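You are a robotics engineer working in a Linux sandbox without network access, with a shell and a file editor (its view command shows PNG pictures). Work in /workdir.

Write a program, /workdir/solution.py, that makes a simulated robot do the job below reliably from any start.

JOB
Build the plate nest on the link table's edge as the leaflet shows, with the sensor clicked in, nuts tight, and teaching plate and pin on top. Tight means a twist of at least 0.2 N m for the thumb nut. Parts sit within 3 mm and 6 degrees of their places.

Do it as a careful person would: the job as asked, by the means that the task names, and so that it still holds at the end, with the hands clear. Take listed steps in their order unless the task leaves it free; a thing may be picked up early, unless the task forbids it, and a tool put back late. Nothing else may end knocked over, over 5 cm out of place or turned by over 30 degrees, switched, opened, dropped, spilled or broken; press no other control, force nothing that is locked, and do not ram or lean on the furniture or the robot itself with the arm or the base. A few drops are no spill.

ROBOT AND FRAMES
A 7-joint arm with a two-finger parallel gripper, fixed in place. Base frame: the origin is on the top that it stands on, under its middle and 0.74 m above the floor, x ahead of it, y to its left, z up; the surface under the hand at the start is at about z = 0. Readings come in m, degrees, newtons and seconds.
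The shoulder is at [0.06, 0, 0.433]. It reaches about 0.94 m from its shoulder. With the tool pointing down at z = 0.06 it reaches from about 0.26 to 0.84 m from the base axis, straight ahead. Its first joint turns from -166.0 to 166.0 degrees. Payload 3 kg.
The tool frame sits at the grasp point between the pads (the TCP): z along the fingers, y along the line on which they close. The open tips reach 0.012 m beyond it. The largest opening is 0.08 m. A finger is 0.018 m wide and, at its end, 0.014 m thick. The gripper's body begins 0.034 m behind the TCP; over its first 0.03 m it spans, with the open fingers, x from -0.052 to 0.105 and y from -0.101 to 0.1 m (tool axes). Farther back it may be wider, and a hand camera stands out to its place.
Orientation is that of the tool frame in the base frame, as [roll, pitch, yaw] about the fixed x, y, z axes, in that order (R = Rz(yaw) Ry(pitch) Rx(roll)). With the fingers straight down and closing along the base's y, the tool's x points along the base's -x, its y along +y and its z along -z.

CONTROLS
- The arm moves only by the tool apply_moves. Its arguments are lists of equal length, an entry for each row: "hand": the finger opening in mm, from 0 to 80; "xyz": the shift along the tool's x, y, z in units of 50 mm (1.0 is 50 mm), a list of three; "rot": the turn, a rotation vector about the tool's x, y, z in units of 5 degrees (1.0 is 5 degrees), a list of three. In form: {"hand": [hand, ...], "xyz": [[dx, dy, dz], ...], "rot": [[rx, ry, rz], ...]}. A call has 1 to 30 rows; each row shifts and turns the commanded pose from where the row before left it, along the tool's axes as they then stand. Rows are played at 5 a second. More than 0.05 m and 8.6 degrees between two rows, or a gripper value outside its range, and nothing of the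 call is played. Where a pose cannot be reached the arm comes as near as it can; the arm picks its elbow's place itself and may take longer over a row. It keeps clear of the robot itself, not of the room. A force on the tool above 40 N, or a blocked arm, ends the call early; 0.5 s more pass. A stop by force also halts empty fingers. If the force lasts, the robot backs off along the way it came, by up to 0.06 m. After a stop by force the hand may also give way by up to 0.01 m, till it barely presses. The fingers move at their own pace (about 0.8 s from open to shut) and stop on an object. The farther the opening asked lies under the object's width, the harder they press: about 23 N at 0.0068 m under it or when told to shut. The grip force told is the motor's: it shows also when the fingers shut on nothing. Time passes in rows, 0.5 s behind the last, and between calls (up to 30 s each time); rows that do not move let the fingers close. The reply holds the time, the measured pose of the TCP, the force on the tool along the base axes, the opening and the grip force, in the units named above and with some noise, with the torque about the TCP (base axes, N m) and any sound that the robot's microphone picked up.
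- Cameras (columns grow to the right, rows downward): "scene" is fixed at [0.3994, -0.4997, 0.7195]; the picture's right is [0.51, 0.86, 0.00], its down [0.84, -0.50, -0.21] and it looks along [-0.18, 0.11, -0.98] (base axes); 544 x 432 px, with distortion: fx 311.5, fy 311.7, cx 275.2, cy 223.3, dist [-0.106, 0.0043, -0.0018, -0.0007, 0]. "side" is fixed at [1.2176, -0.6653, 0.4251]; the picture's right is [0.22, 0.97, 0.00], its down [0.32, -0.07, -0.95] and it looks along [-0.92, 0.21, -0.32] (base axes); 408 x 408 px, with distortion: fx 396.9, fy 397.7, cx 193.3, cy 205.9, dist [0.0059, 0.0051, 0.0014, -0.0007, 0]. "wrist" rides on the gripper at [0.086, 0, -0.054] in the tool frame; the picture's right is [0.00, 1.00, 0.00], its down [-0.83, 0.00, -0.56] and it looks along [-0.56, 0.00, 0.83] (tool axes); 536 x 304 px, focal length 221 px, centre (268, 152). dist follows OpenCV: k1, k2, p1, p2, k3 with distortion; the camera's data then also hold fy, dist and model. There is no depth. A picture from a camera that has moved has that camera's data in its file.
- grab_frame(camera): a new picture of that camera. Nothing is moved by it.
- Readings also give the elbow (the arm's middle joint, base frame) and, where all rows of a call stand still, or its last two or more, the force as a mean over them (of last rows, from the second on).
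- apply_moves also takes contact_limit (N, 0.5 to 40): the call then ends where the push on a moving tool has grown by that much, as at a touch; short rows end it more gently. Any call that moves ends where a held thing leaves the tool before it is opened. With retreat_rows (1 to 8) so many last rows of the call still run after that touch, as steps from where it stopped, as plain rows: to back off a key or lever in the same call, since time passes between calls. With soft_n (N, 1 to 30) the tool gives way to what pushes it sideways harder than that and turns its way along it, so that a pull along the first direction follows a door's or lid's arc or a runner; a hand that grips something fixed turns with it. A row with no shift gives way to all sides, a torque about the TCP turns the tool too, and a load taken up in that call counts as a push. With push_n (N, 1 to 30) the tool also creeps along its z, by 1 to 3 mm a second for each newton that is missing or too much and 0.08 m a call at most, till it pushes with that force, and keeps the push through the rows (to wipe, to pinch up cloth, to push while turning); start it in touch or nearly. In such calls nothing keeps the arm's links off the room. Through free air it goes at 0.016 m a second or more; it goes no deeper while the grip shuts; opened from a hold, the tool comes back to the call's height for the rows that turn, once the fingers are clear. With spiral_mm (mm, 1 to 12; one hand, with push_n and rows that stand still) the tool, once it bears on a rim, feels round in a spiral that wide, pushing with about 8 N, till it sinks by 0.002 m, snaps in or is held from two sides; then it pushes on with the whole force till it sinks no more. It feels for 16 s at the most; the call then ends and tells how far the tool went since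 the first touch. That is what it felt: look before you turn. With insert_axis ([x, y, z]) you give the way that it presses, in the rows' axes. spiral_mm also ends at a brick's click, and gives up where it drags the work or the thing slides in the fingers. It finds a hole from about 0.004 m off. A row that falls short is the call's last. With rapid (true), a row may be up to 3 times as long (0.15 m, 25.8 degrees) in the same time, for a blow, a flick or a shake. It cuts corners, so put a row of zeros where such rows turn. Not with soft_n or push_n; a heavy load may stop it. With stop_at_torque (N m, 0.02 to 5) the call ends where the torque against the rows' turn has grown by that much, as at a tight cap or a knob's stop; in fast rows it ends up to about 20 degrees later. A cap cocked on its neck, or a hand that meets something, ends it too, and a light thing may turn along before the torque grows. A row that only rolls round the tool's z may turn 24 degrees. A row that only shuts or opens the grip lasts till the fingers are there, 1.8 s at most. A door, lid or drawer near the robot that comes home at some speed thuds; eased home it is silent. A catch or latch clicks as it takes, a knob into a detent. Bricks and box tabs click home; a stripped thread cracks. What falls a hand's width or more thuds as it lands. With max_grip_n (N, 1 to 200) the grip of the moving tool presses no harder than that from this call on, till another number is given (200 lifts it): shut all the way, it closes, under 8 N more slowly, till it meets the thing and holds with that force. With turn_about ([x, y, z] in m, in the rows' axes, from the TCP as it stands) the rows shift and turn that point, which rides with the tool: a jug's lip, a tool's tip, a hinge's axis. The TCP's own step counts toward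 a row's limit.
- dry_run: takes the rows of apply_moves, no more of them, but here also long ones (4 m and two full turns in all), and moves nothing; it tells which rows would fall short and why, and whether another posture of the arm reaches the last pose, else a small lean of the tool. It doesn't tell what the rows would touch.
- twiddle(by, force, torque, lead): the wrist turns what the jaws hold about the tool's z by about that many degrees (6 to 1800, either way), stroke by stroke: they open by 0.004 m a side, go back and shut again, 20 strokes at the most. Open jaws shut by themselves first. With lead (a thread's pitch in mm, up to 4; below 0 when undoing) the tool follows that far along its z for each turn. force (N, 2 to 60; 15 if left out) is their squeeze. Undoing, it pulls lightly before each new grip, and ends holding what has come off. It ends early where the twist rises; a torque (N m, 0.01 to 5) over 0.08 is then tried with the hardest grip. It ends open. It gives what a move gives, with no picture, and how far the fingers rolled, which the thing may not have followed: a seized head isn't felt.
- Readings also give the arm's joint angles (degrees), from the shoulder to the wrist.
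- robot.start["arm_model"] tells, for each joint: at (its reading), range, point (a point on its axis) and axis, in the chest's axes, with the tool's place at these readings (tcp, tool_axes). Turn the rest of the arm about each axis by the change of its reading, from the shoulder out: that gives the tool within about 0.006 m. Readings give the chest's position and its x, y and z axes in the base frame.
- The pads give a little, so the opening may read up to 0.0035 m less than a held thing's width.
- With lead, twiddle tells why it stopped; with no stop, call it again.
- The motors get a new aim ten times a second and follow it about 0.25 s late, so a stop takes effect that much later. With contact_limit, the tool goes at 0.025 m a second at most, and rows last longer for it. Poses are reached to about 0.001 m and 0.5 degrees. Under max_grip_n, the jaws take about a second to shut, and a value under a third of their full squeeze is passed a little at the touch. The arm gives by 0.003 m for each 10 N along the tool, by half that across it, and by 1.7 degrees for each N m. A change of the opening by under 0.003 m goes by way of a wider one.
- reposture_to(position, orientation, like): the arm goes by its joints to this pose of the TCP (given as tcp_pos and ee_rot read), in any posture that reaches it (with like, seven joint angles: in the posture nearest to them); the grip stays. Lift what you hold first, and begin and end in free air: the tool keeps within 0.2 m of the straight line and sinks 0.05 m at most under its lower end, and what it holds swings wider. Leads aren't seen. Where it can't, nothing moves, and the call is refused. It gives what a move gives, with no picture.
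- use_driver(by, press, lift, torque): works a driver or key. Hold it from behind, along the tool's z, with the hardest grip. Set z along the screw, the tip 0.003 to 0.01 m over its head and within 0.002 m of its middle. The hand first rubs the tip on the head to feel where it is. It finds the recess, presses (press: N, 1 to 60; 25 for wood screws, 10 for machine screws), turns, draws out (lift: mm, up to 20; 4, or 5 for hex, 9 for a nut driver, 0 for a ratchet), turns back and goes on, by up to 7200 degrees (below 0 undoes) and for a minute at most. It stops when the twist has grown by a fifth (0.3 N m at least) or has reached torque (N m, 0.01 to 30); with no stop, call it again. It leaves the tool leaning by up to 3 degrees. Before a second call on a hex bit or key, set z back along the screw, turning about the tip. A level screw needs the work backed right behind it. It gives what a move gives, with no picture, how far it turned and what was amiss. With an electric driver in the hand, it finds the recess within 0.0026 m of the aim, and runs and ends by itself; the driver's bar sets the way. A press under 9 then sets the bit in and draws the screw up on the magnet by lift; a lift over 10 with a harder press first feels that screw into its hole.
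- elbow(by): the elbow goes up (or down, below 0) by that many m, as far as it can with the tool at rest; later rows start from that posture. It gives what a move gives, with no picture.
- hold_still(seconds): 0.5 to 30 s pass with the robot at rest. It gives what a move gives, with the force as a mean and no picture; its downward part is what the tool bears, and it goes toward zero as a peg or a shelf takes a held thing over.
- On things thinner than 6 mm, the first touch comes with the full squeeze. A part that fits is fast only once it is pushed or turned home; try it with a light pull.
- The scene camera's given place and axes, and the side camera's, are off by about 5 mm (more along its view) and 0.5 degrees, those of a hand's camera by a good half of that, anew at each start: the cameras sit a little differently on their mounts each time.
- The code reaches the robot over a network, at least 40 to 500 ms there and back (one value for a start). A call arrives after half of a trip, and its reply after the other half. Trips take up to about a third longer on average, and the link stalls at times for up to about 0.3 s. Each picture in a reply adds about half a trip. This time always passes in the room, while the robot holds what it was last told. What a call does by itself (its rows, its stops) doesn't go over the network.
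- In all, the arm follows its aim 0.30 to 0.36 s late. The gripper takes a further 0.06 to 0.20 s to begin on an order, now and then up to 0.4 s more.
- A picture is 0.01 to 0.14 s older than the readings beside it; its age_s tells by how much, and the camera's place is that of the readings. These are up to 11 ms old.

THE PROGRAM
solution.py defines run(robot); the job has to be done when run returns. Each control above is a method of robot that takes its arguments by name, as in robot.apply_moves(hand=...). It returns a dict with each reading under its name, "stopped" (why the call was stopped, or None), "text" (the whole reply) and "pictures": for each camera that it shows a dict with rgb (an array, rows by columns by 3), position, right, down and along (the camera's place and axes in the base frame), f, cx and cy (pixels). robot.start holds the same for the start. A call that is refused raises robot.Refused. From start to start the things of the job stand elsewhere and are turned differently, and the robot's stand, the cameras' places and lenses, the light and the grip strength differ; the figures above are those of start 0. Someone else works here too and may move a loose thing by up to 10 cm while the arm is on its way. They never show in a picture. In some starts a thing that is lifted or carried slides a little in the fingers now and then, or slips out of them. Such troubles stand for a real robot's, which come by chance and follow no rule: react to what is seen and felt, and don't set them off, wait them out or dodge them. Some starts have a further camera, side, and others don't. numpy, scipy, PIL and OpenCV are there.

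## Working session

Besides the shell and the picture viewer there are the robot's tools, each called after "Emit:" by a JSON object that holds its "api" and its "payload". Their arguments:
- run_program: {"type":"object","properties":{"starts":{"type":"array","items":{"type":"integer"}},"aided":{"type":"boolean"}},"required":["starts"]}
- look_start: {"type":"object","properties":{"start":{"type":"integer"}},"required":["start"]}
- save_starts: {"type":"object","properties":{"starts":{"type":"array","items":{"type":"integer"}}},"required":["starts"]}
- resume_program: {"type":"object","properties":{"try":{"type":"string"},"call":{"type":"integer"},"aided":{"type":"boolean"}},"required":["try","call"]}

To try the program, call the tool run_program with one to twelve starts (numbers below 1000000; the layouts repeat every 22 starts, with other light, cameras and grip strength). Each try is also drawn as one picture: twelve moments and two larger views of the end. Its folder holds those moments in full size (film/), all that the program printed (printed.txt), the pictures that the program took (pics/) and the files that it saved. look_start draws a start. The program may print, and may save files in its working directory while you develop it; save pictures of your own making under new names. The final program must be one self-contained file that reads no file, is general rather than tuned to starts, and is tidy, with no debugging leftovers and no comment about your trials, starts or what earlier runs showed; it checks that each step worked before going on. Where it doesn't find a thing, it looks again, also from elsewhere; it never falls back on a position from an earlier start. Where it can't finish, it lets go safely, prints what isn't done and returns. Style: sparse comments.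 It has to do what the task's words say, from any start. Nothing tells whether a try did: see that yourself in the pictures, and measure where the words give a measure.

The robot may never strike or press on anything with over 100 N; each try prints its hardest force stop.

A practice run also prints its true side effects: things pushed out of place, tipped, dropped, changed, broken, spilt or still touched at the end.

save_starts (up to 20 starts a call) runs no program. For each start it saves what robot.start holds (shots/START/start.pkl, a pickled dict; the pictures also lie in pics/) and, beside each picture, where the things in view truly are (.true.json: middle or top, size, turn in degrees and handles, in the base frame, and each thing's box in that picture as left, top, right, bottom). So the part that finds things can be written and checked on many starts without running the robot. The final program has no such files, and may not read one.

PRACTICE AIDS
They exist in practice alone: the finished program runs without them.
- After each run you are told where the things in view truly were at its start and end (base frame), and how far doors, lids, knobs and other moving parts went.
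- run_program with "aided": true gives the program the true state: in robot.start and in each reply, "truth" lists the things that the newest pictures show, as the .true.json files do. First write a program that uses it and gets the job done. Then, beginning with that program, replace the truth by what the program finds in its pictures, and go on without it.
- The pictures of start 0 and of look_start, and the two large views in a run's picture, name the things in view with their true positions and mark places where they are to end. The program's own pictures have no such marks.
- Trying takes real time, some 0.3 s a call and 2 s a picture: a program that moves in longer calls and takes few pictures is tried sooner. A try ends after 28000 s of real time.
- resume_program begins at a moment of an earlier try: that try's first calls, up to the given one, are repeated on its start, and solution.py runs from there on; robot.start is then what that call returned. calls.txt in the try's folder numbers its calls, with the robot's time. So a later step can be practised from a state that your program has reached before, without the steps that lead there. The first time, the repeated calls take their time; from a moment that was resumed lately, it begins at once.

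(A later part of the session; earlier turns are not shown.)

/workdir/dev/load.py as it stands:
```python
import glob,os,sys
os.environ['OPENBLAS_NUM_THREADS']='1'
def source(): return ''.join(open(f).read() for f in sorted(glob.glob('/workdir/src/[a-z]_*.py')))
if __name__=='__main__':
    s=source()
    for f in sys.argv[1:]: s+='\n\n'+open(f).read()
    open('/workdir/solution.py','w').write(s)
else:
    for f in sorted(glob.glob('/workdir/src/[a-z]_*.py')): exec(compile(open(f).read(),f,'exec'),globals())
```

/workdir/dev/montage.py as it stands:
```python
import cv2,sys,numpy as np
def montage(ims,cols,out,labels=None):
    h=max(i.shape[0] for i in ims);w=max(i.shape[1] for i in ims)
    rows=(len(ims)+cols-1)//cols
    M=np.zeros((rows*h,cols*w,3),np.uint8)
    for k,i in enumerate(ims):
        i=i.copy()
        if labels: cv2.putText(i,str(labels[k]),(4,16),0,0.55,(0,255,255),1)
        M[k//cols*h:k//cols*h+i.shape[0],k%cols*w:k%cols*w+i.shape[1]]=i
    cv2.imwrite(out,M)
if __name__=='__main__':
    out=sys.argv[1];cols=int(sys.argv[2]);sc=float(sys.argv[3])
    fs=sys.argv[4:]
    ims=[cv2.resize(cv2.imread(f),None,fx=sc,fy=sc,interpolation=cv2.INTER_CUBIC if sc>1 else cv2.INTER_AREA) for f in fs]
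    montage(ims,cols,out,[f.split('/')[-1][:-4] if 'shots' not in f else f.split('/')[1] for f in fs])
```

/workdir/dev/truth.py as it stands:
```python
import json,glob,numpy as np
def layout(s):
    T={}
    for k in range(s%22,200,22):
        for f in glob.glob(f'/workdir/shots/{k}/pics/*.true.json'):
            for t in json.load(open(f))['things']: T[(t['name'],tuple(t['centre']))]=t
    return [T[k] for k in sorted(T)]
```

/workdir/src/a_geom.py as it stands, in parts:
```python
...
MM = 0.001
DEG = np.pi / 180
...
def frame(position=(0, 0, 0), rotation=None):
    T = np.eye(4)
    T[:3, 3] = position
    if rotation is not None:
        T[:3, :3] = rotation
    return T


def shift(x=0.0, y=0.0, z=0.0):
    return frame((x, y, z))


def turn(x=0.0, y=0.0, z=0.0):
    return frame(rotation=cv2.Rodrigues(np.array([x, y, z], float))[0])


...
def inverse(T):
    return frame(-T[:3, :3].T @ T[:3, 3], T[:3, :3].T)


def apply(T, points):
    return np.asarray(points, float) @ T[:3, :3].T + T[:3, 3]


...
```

View /workdir/view/a.png

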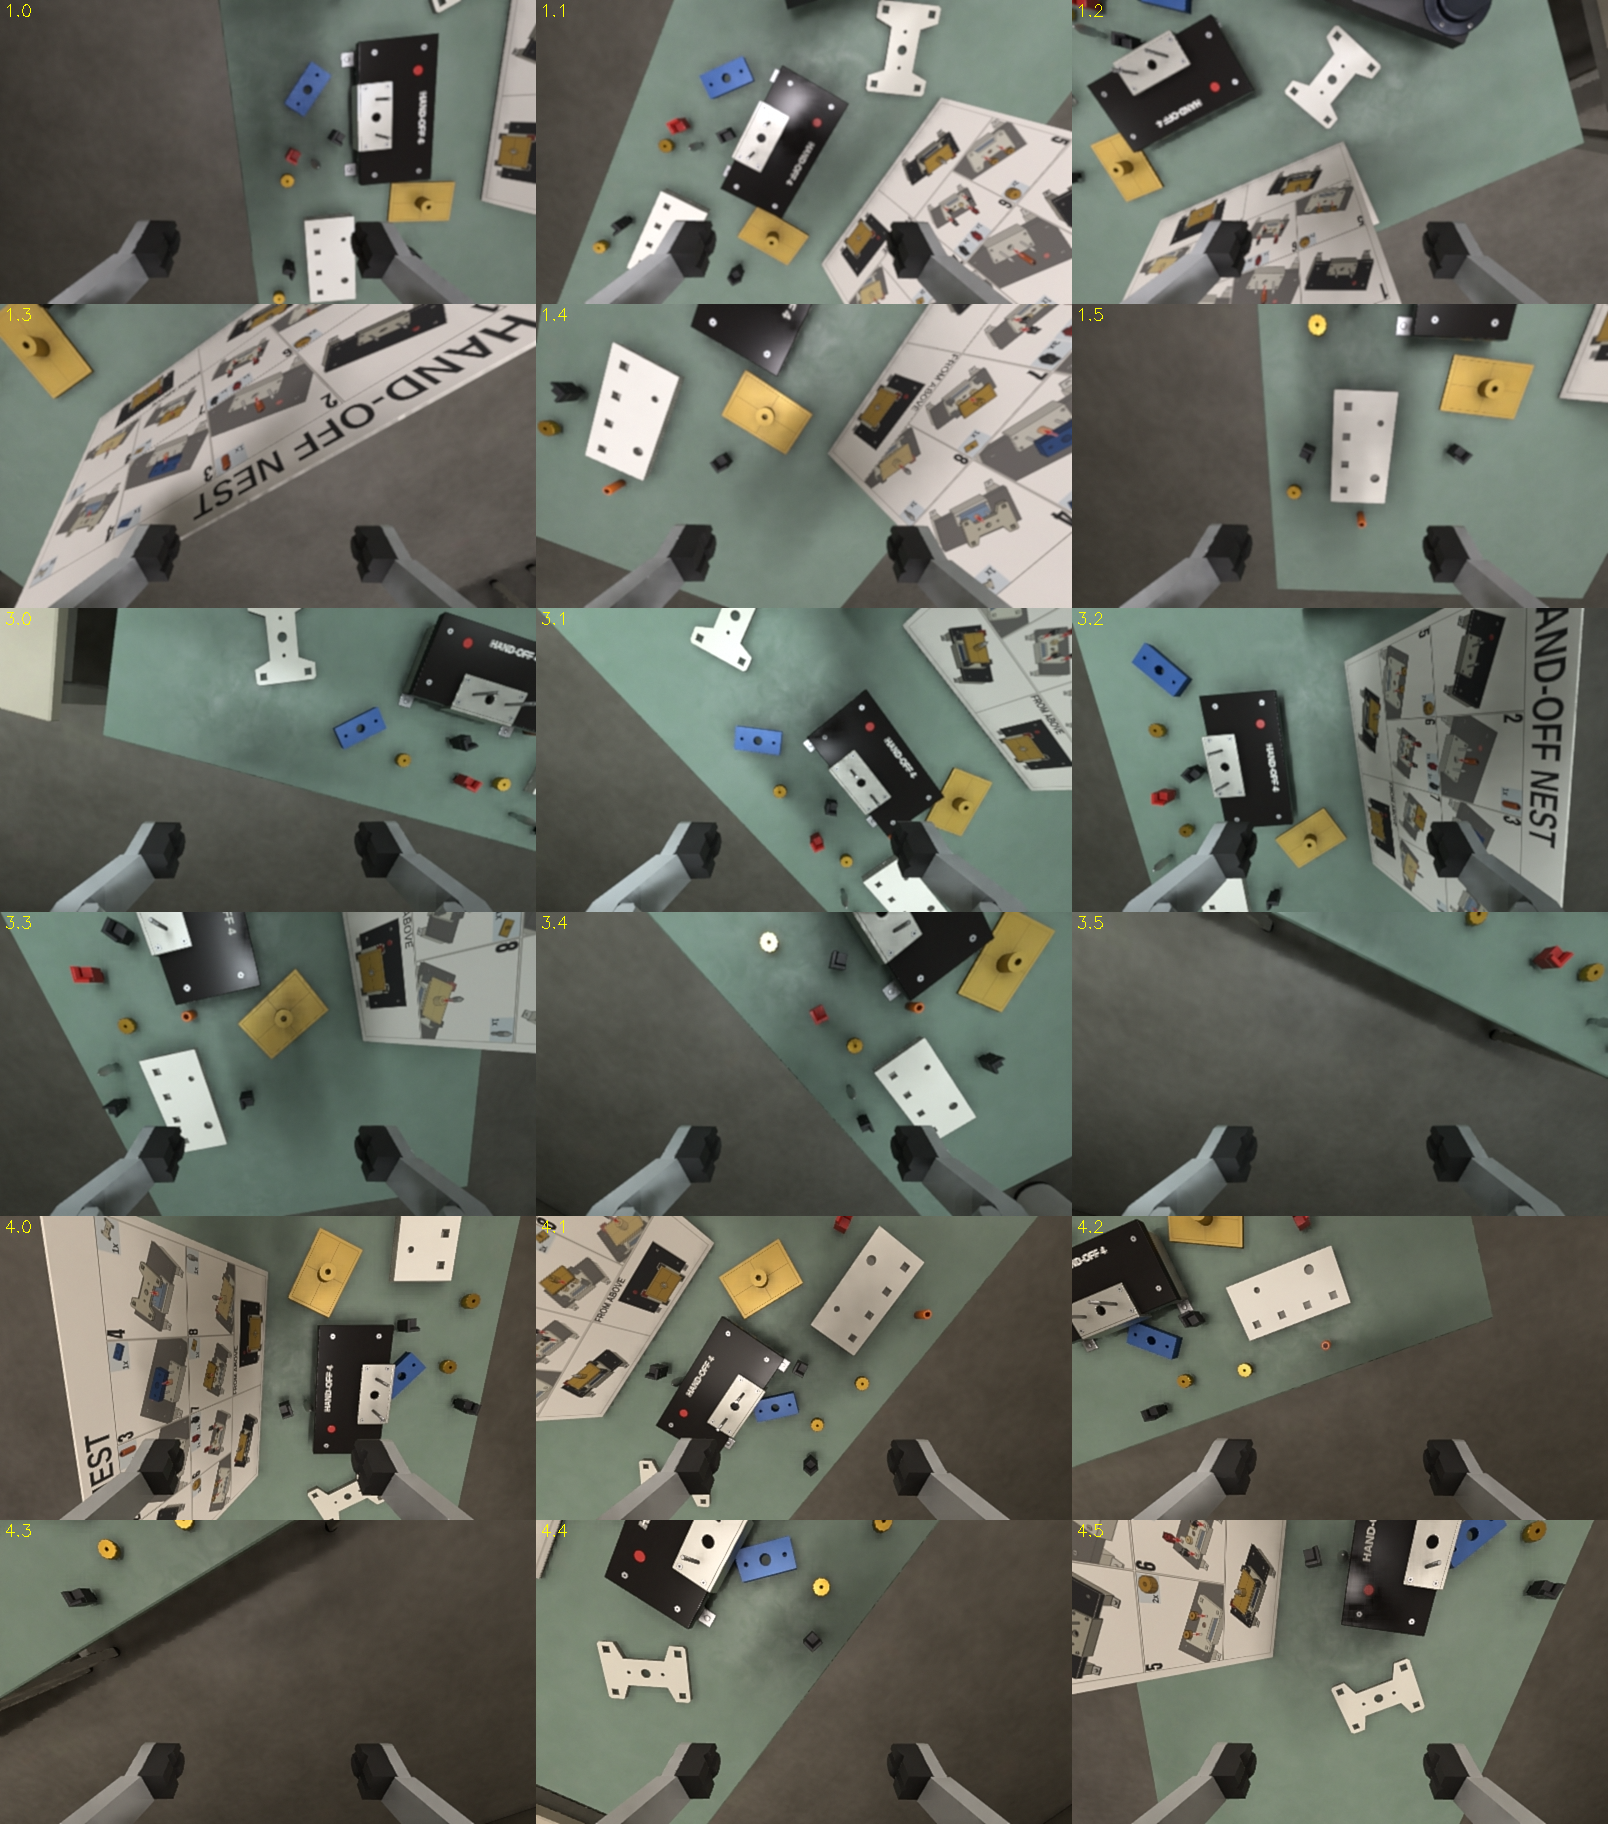

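View /workdir/view/b.png

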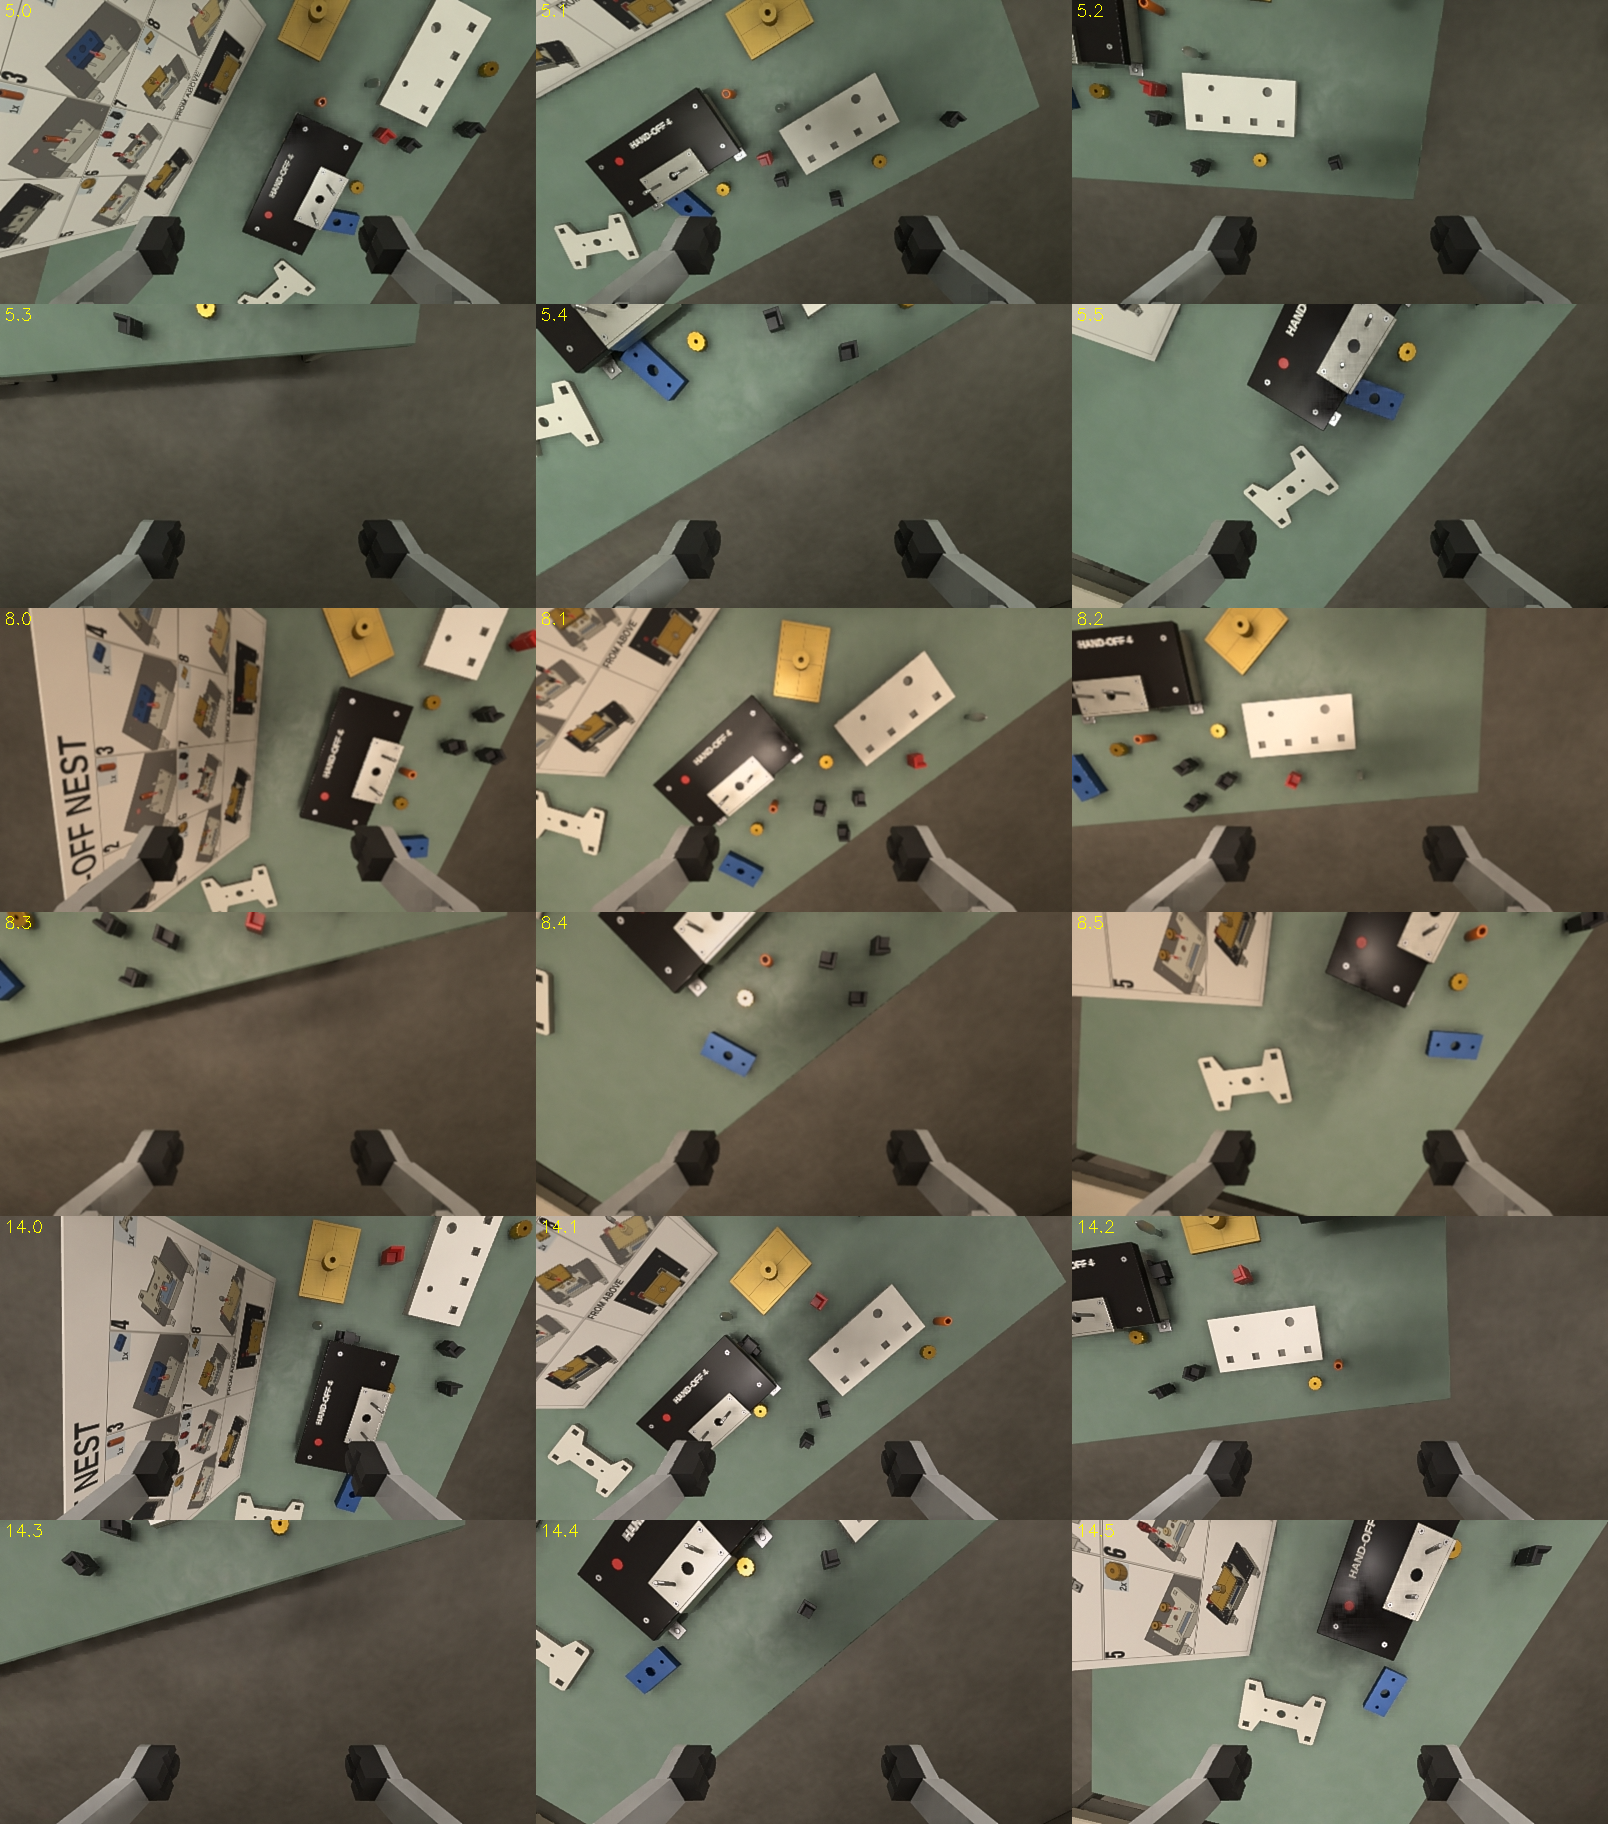

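```bash
cd /workdir && cat > dev/data.py <<'E'
import pickle,glob,numpy as np
from truth import layout
from load import *
KIND={'corner guide':'guide','height spacer':'spacer','nest deck':'deck','plate sensor':'sensor','teaching pin':'pin','teaching plate':'plate','thumb nut':'nut','parts holder':'holder','leaflet':'leaflet'}
def true_poses(s):
    out=[]
    for t in layout(s):
        if t['name'] not in KIND: print(t);continue
        out.append((KIND[t['name']],shift(t['centre'][0],t['centre'][1],0)@turn(z=t['yaw']*DEG),t))
    return out
def surveys():
    return {int(f.split('start')[1].split('/')[0]):pickle.load(open(f,'rb')) for f in sorted(glob.glob('/workdir/runs/008_start*/log.pkl'))}
E
cat > /tmp/m.py <<'E'
import sys;sys.path.insert(0,'dev')
from data import *
from montage import montage
S=surveys();ims=[];lab=[]
print(S[1]['log'][0]['pic'].keys(), {k:v for k,v in S[1]['start']['pictures']['scene'].items() if k!='rgb'})
for s,L in S.items():
    for k,T,t in true_poses(s):
        if k!='pin':continue
        for l in L['log']:
            p=l['pic'];C=frame(p['position'],np.c_[p['right'],p['down'],p['along']])
            q=apply(inverse(C)@T,[0,0,.025]);u=q[:2]/q[2]*p['f']+[p['cx'],p['cy']]
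            if 20<u[0]<516 and 20<u[1]<284:
                x,y=u.astype(int);ims.append(cv2.resize(p['rgb'][y-20:y+20,x-20:x+20,::-1],None,fx=4,fy=4,interpolation=cv2.INTER_CUBIC));lab.append(s)
montage(ims,9,'view/a.png',lab)
E
python3 /tmp/m.py; python3 dev/montage.py view/b.png 4 0.75 $(for s in 0 1 2 3 4 5 6 9 11 14 17 18; do echo shots/$s/pics/*scene.png; done)
```

```text
dict_keys(['position', 'right', 'down', 'along', 'f', 'cx', 'cy', 'age_s', 'rgb']) {'position': array([0.3999, 0.6487, 0.7198]), 'right': array([-0.9953,  0.0969,  0.    ]), 'down': array([ 0.0897,  0.9205, -0.3804]), 'along': array([-0.0369, -0.3786, -0.9248]), 'f': 285.8, 'cx': 275.2, 'cy': 223.3, 'fy': 286.0, 'dist': array([-0.106 ,  0.0043, -0.0018, -0.0007,  0.    ]), 'model': 'radial', 'age_s': 0.097}
```

View /workdir/view/a.png

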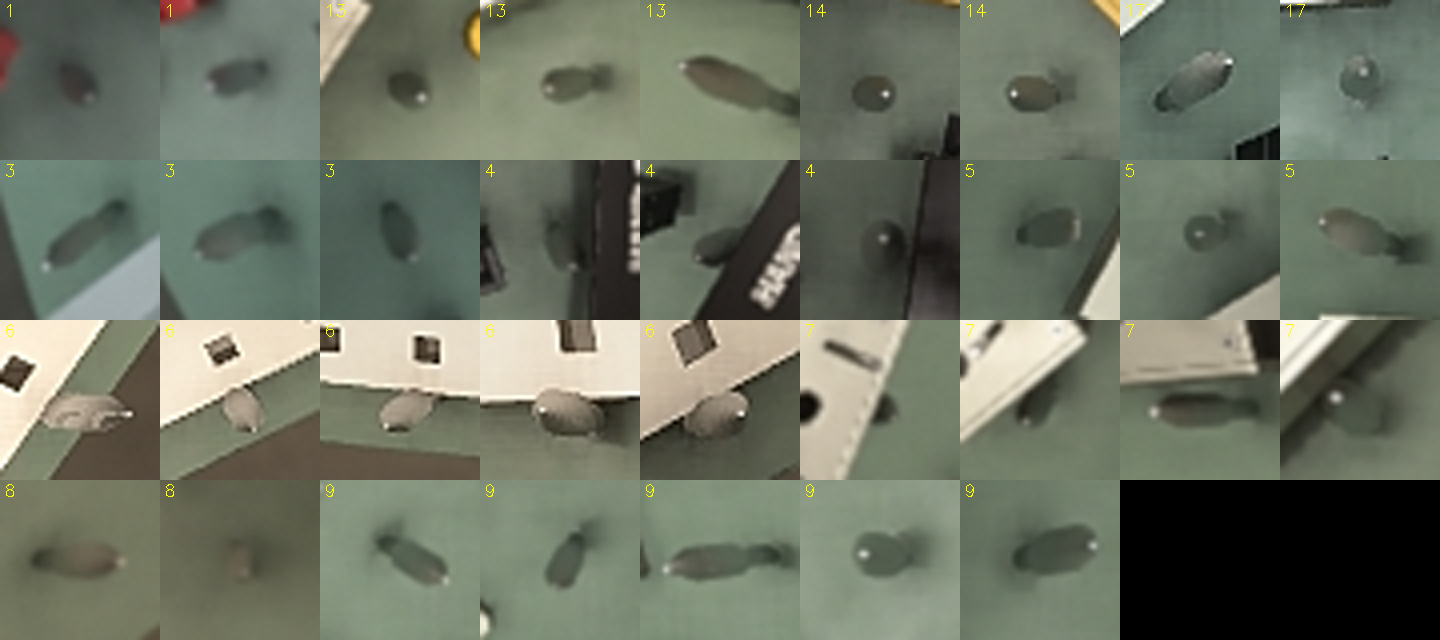

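View /workdir/view/b.png

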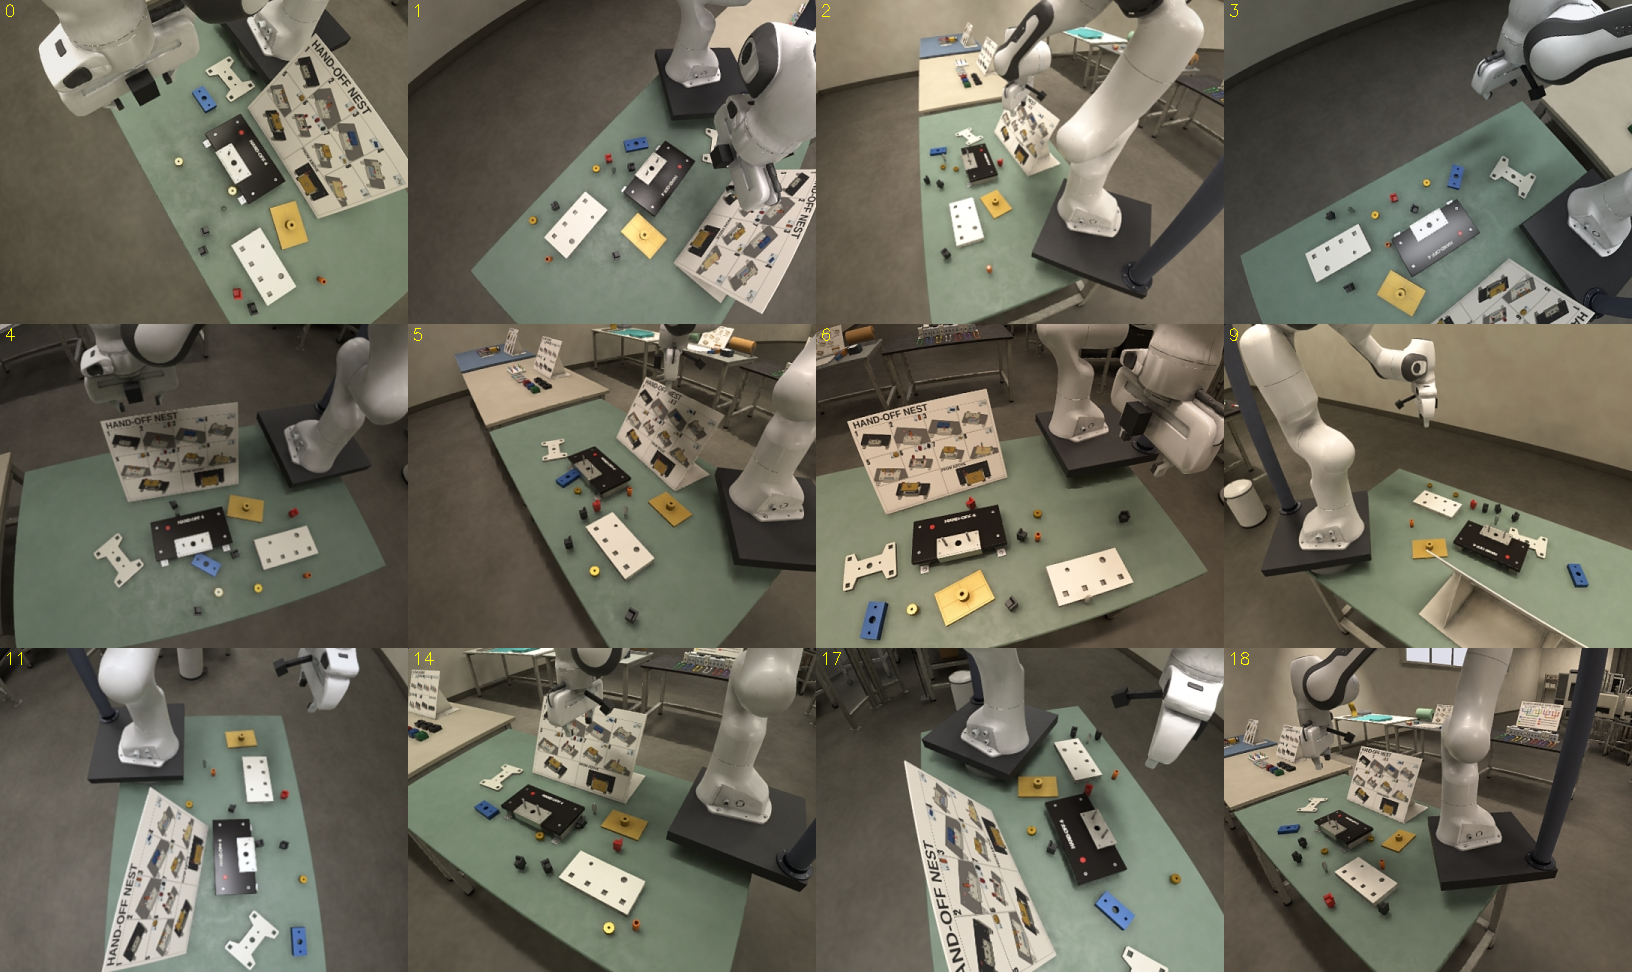

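```bash
cd /workdir && cat > /tmp/m.py <<'E'
import sys;sys.path.insert(0,'dev')
from data import *
S=surveys();D={}
def ref(rgb):
    L=np.log(rgb+6.);g=L[...,1]-(L[...,0]+L[...,2])/2;m=(g>.08)&(g<.33)&(abs(L[...,0]-L[...,2])<.6)&(L[...,1]>3.8)
    return np.median(L[m],0),m.mean(),L
for s,L in S.items():
    out=[]
    for l in L['log']:
        p=l['pic'];C=frame(p['position'],np.c_[p['right'],p['down'],p['along']]);im=cv2.GaussianBlur(p['rgb'].astype('f4'),(0,0),.7)
        r,fr,LL=ref(im);out.append((np.exp(r)-6).round().astype(int).tolist())
        N=LL-r;F=np.dstack([N[...,0]-N[...,1],N[...,2]-N[...,1],N.max(2)])
        for k,T,t in true_poses(s):
            P={'pin':[[0,0,30]],'guide':[[0,0,25]],'nut':[[7,0,16],[-7,0,16],[0,7,16],[0,-7,16]],'sensor':[[0,0,15]],'spacer':[[18,10,18],[-18,-10,18]],'deck':[[45,0,10],[-45,0,10]],'plate':[[40,20,7],[-40,-20,7]],'holder':[[0,0,19]],'leaflet':[[0,0,0]]}[k]
            q=apply(inverse(C)@T,np.array(P)*MM);u=q[:,:2]/q[:,2:]*p['f']+[p['cx'],p['cy']]
            for x,y in u.astype(int):
                if 5<x<530 and 5<y<210: D.setdefault(k,[]).append(F[y,x])
    print(s,out)
I=np.full((900,1500,3),255,np.uint8)
col=dict(pin=(0,160,0),guide=(0,0,0),nut=(0,200,200),sensor=(0,120,255),spacer=(255,0,0),deck=(200,0,200),plate=(0,130,130),holder=(150,150,150))
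for a in np.arange(-1,2.1,.5):
    cv2.line(I,(int(250+a*230),0),(int(250+a*230),900),(220,220,220));cv2.putText(I,str(a),(int(250+a*230),890),0,.5,0)
    cv2.line(I,(int(1000+a*230),0),(int(1000+a*230),900),(220,220,220));cv2.putText(I,str(a),(int(1000+a*230),890),0,.5,0)
for b in np.arange(-1.5,1.6,.5):cv2.line(I,(0,int(450-b*280)),(1500,int(450-b*280)),(220,220,220));cv2.putText(I,str(b),(0,int(450-b*280)),0,.5,0)
for k,c in col.items():
    for a,b,v in D[k]:
        cv2.circle(I,(int(250+a*230),int(450-b*280)),2,c,-1);cv2.circle(I,(int(1000+a*230),int(450-v*280)),2,c,-1)
cv2.imwrite('view/a.png',I)
E
python3 /tmp/m.py
```

```text
1 [[106, 119, 109], [125, 141, 129], [124, 140, 129], [116, 131, 120], [119, 134, 123], [120, 136, 124]]
11 [[135, 153, 137], [123, 139, 124], [113, 128, 115], [119, 136, 121], [116, 132, 119], [128, 145, 131]]
13 [[135, 144, 116], [130, 138, 112], [133, 141, 115], [100, 107, 85], [156, 167, 137], [147, 158, 129]]
14 [[107, 118, 101], [109, 118, 101], [110, 120, 103], [115, 126, 109], [117, 129, 111], [127, 139, 120]]
17 [[130, 152, 137], [127, 148, 133], [131, 152, 137], [51, 51, 42], [130, 152, 137], [125, 147, 132]]
3 [[102, 124, 113], [112, 136, 123], [112, 134, 123], [90, 110, 99], [98, 120, 109], [103, 125, 114]]
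4 [[109, 120, 102], [107, 116, 99], [101, 109, 94], [116, 127, 109], [120, 132, 113], [119, 131, 112]]
5 [[96, 111, 93], [94, 108, 91], [95, 109, 92], [92, 106, 89], [114, 130, 112], [111, 129, 109]]
6 [[126, 132, 109], [117, 122, 100], [115, 121, 99], [120, 126, 104], [126, 131, 109], [157, 165, 137]]
7 [[110, 122, 100], [116, 127, 105], [114, 124, 103], [121, 134, 110], [106, 117, 96], [117, 129, 107]]
8 [[114, 117, 93], [122, 124, 99], [119, 121, 97], [126, 128, 103], [125, 128, 103], [126, 129, 103]]
9 [[127, 141, 119], [118, 132, 110], [121, 136, 114], [139, 155, 131], [133, 149, 126], [128, 144, 122]]
```

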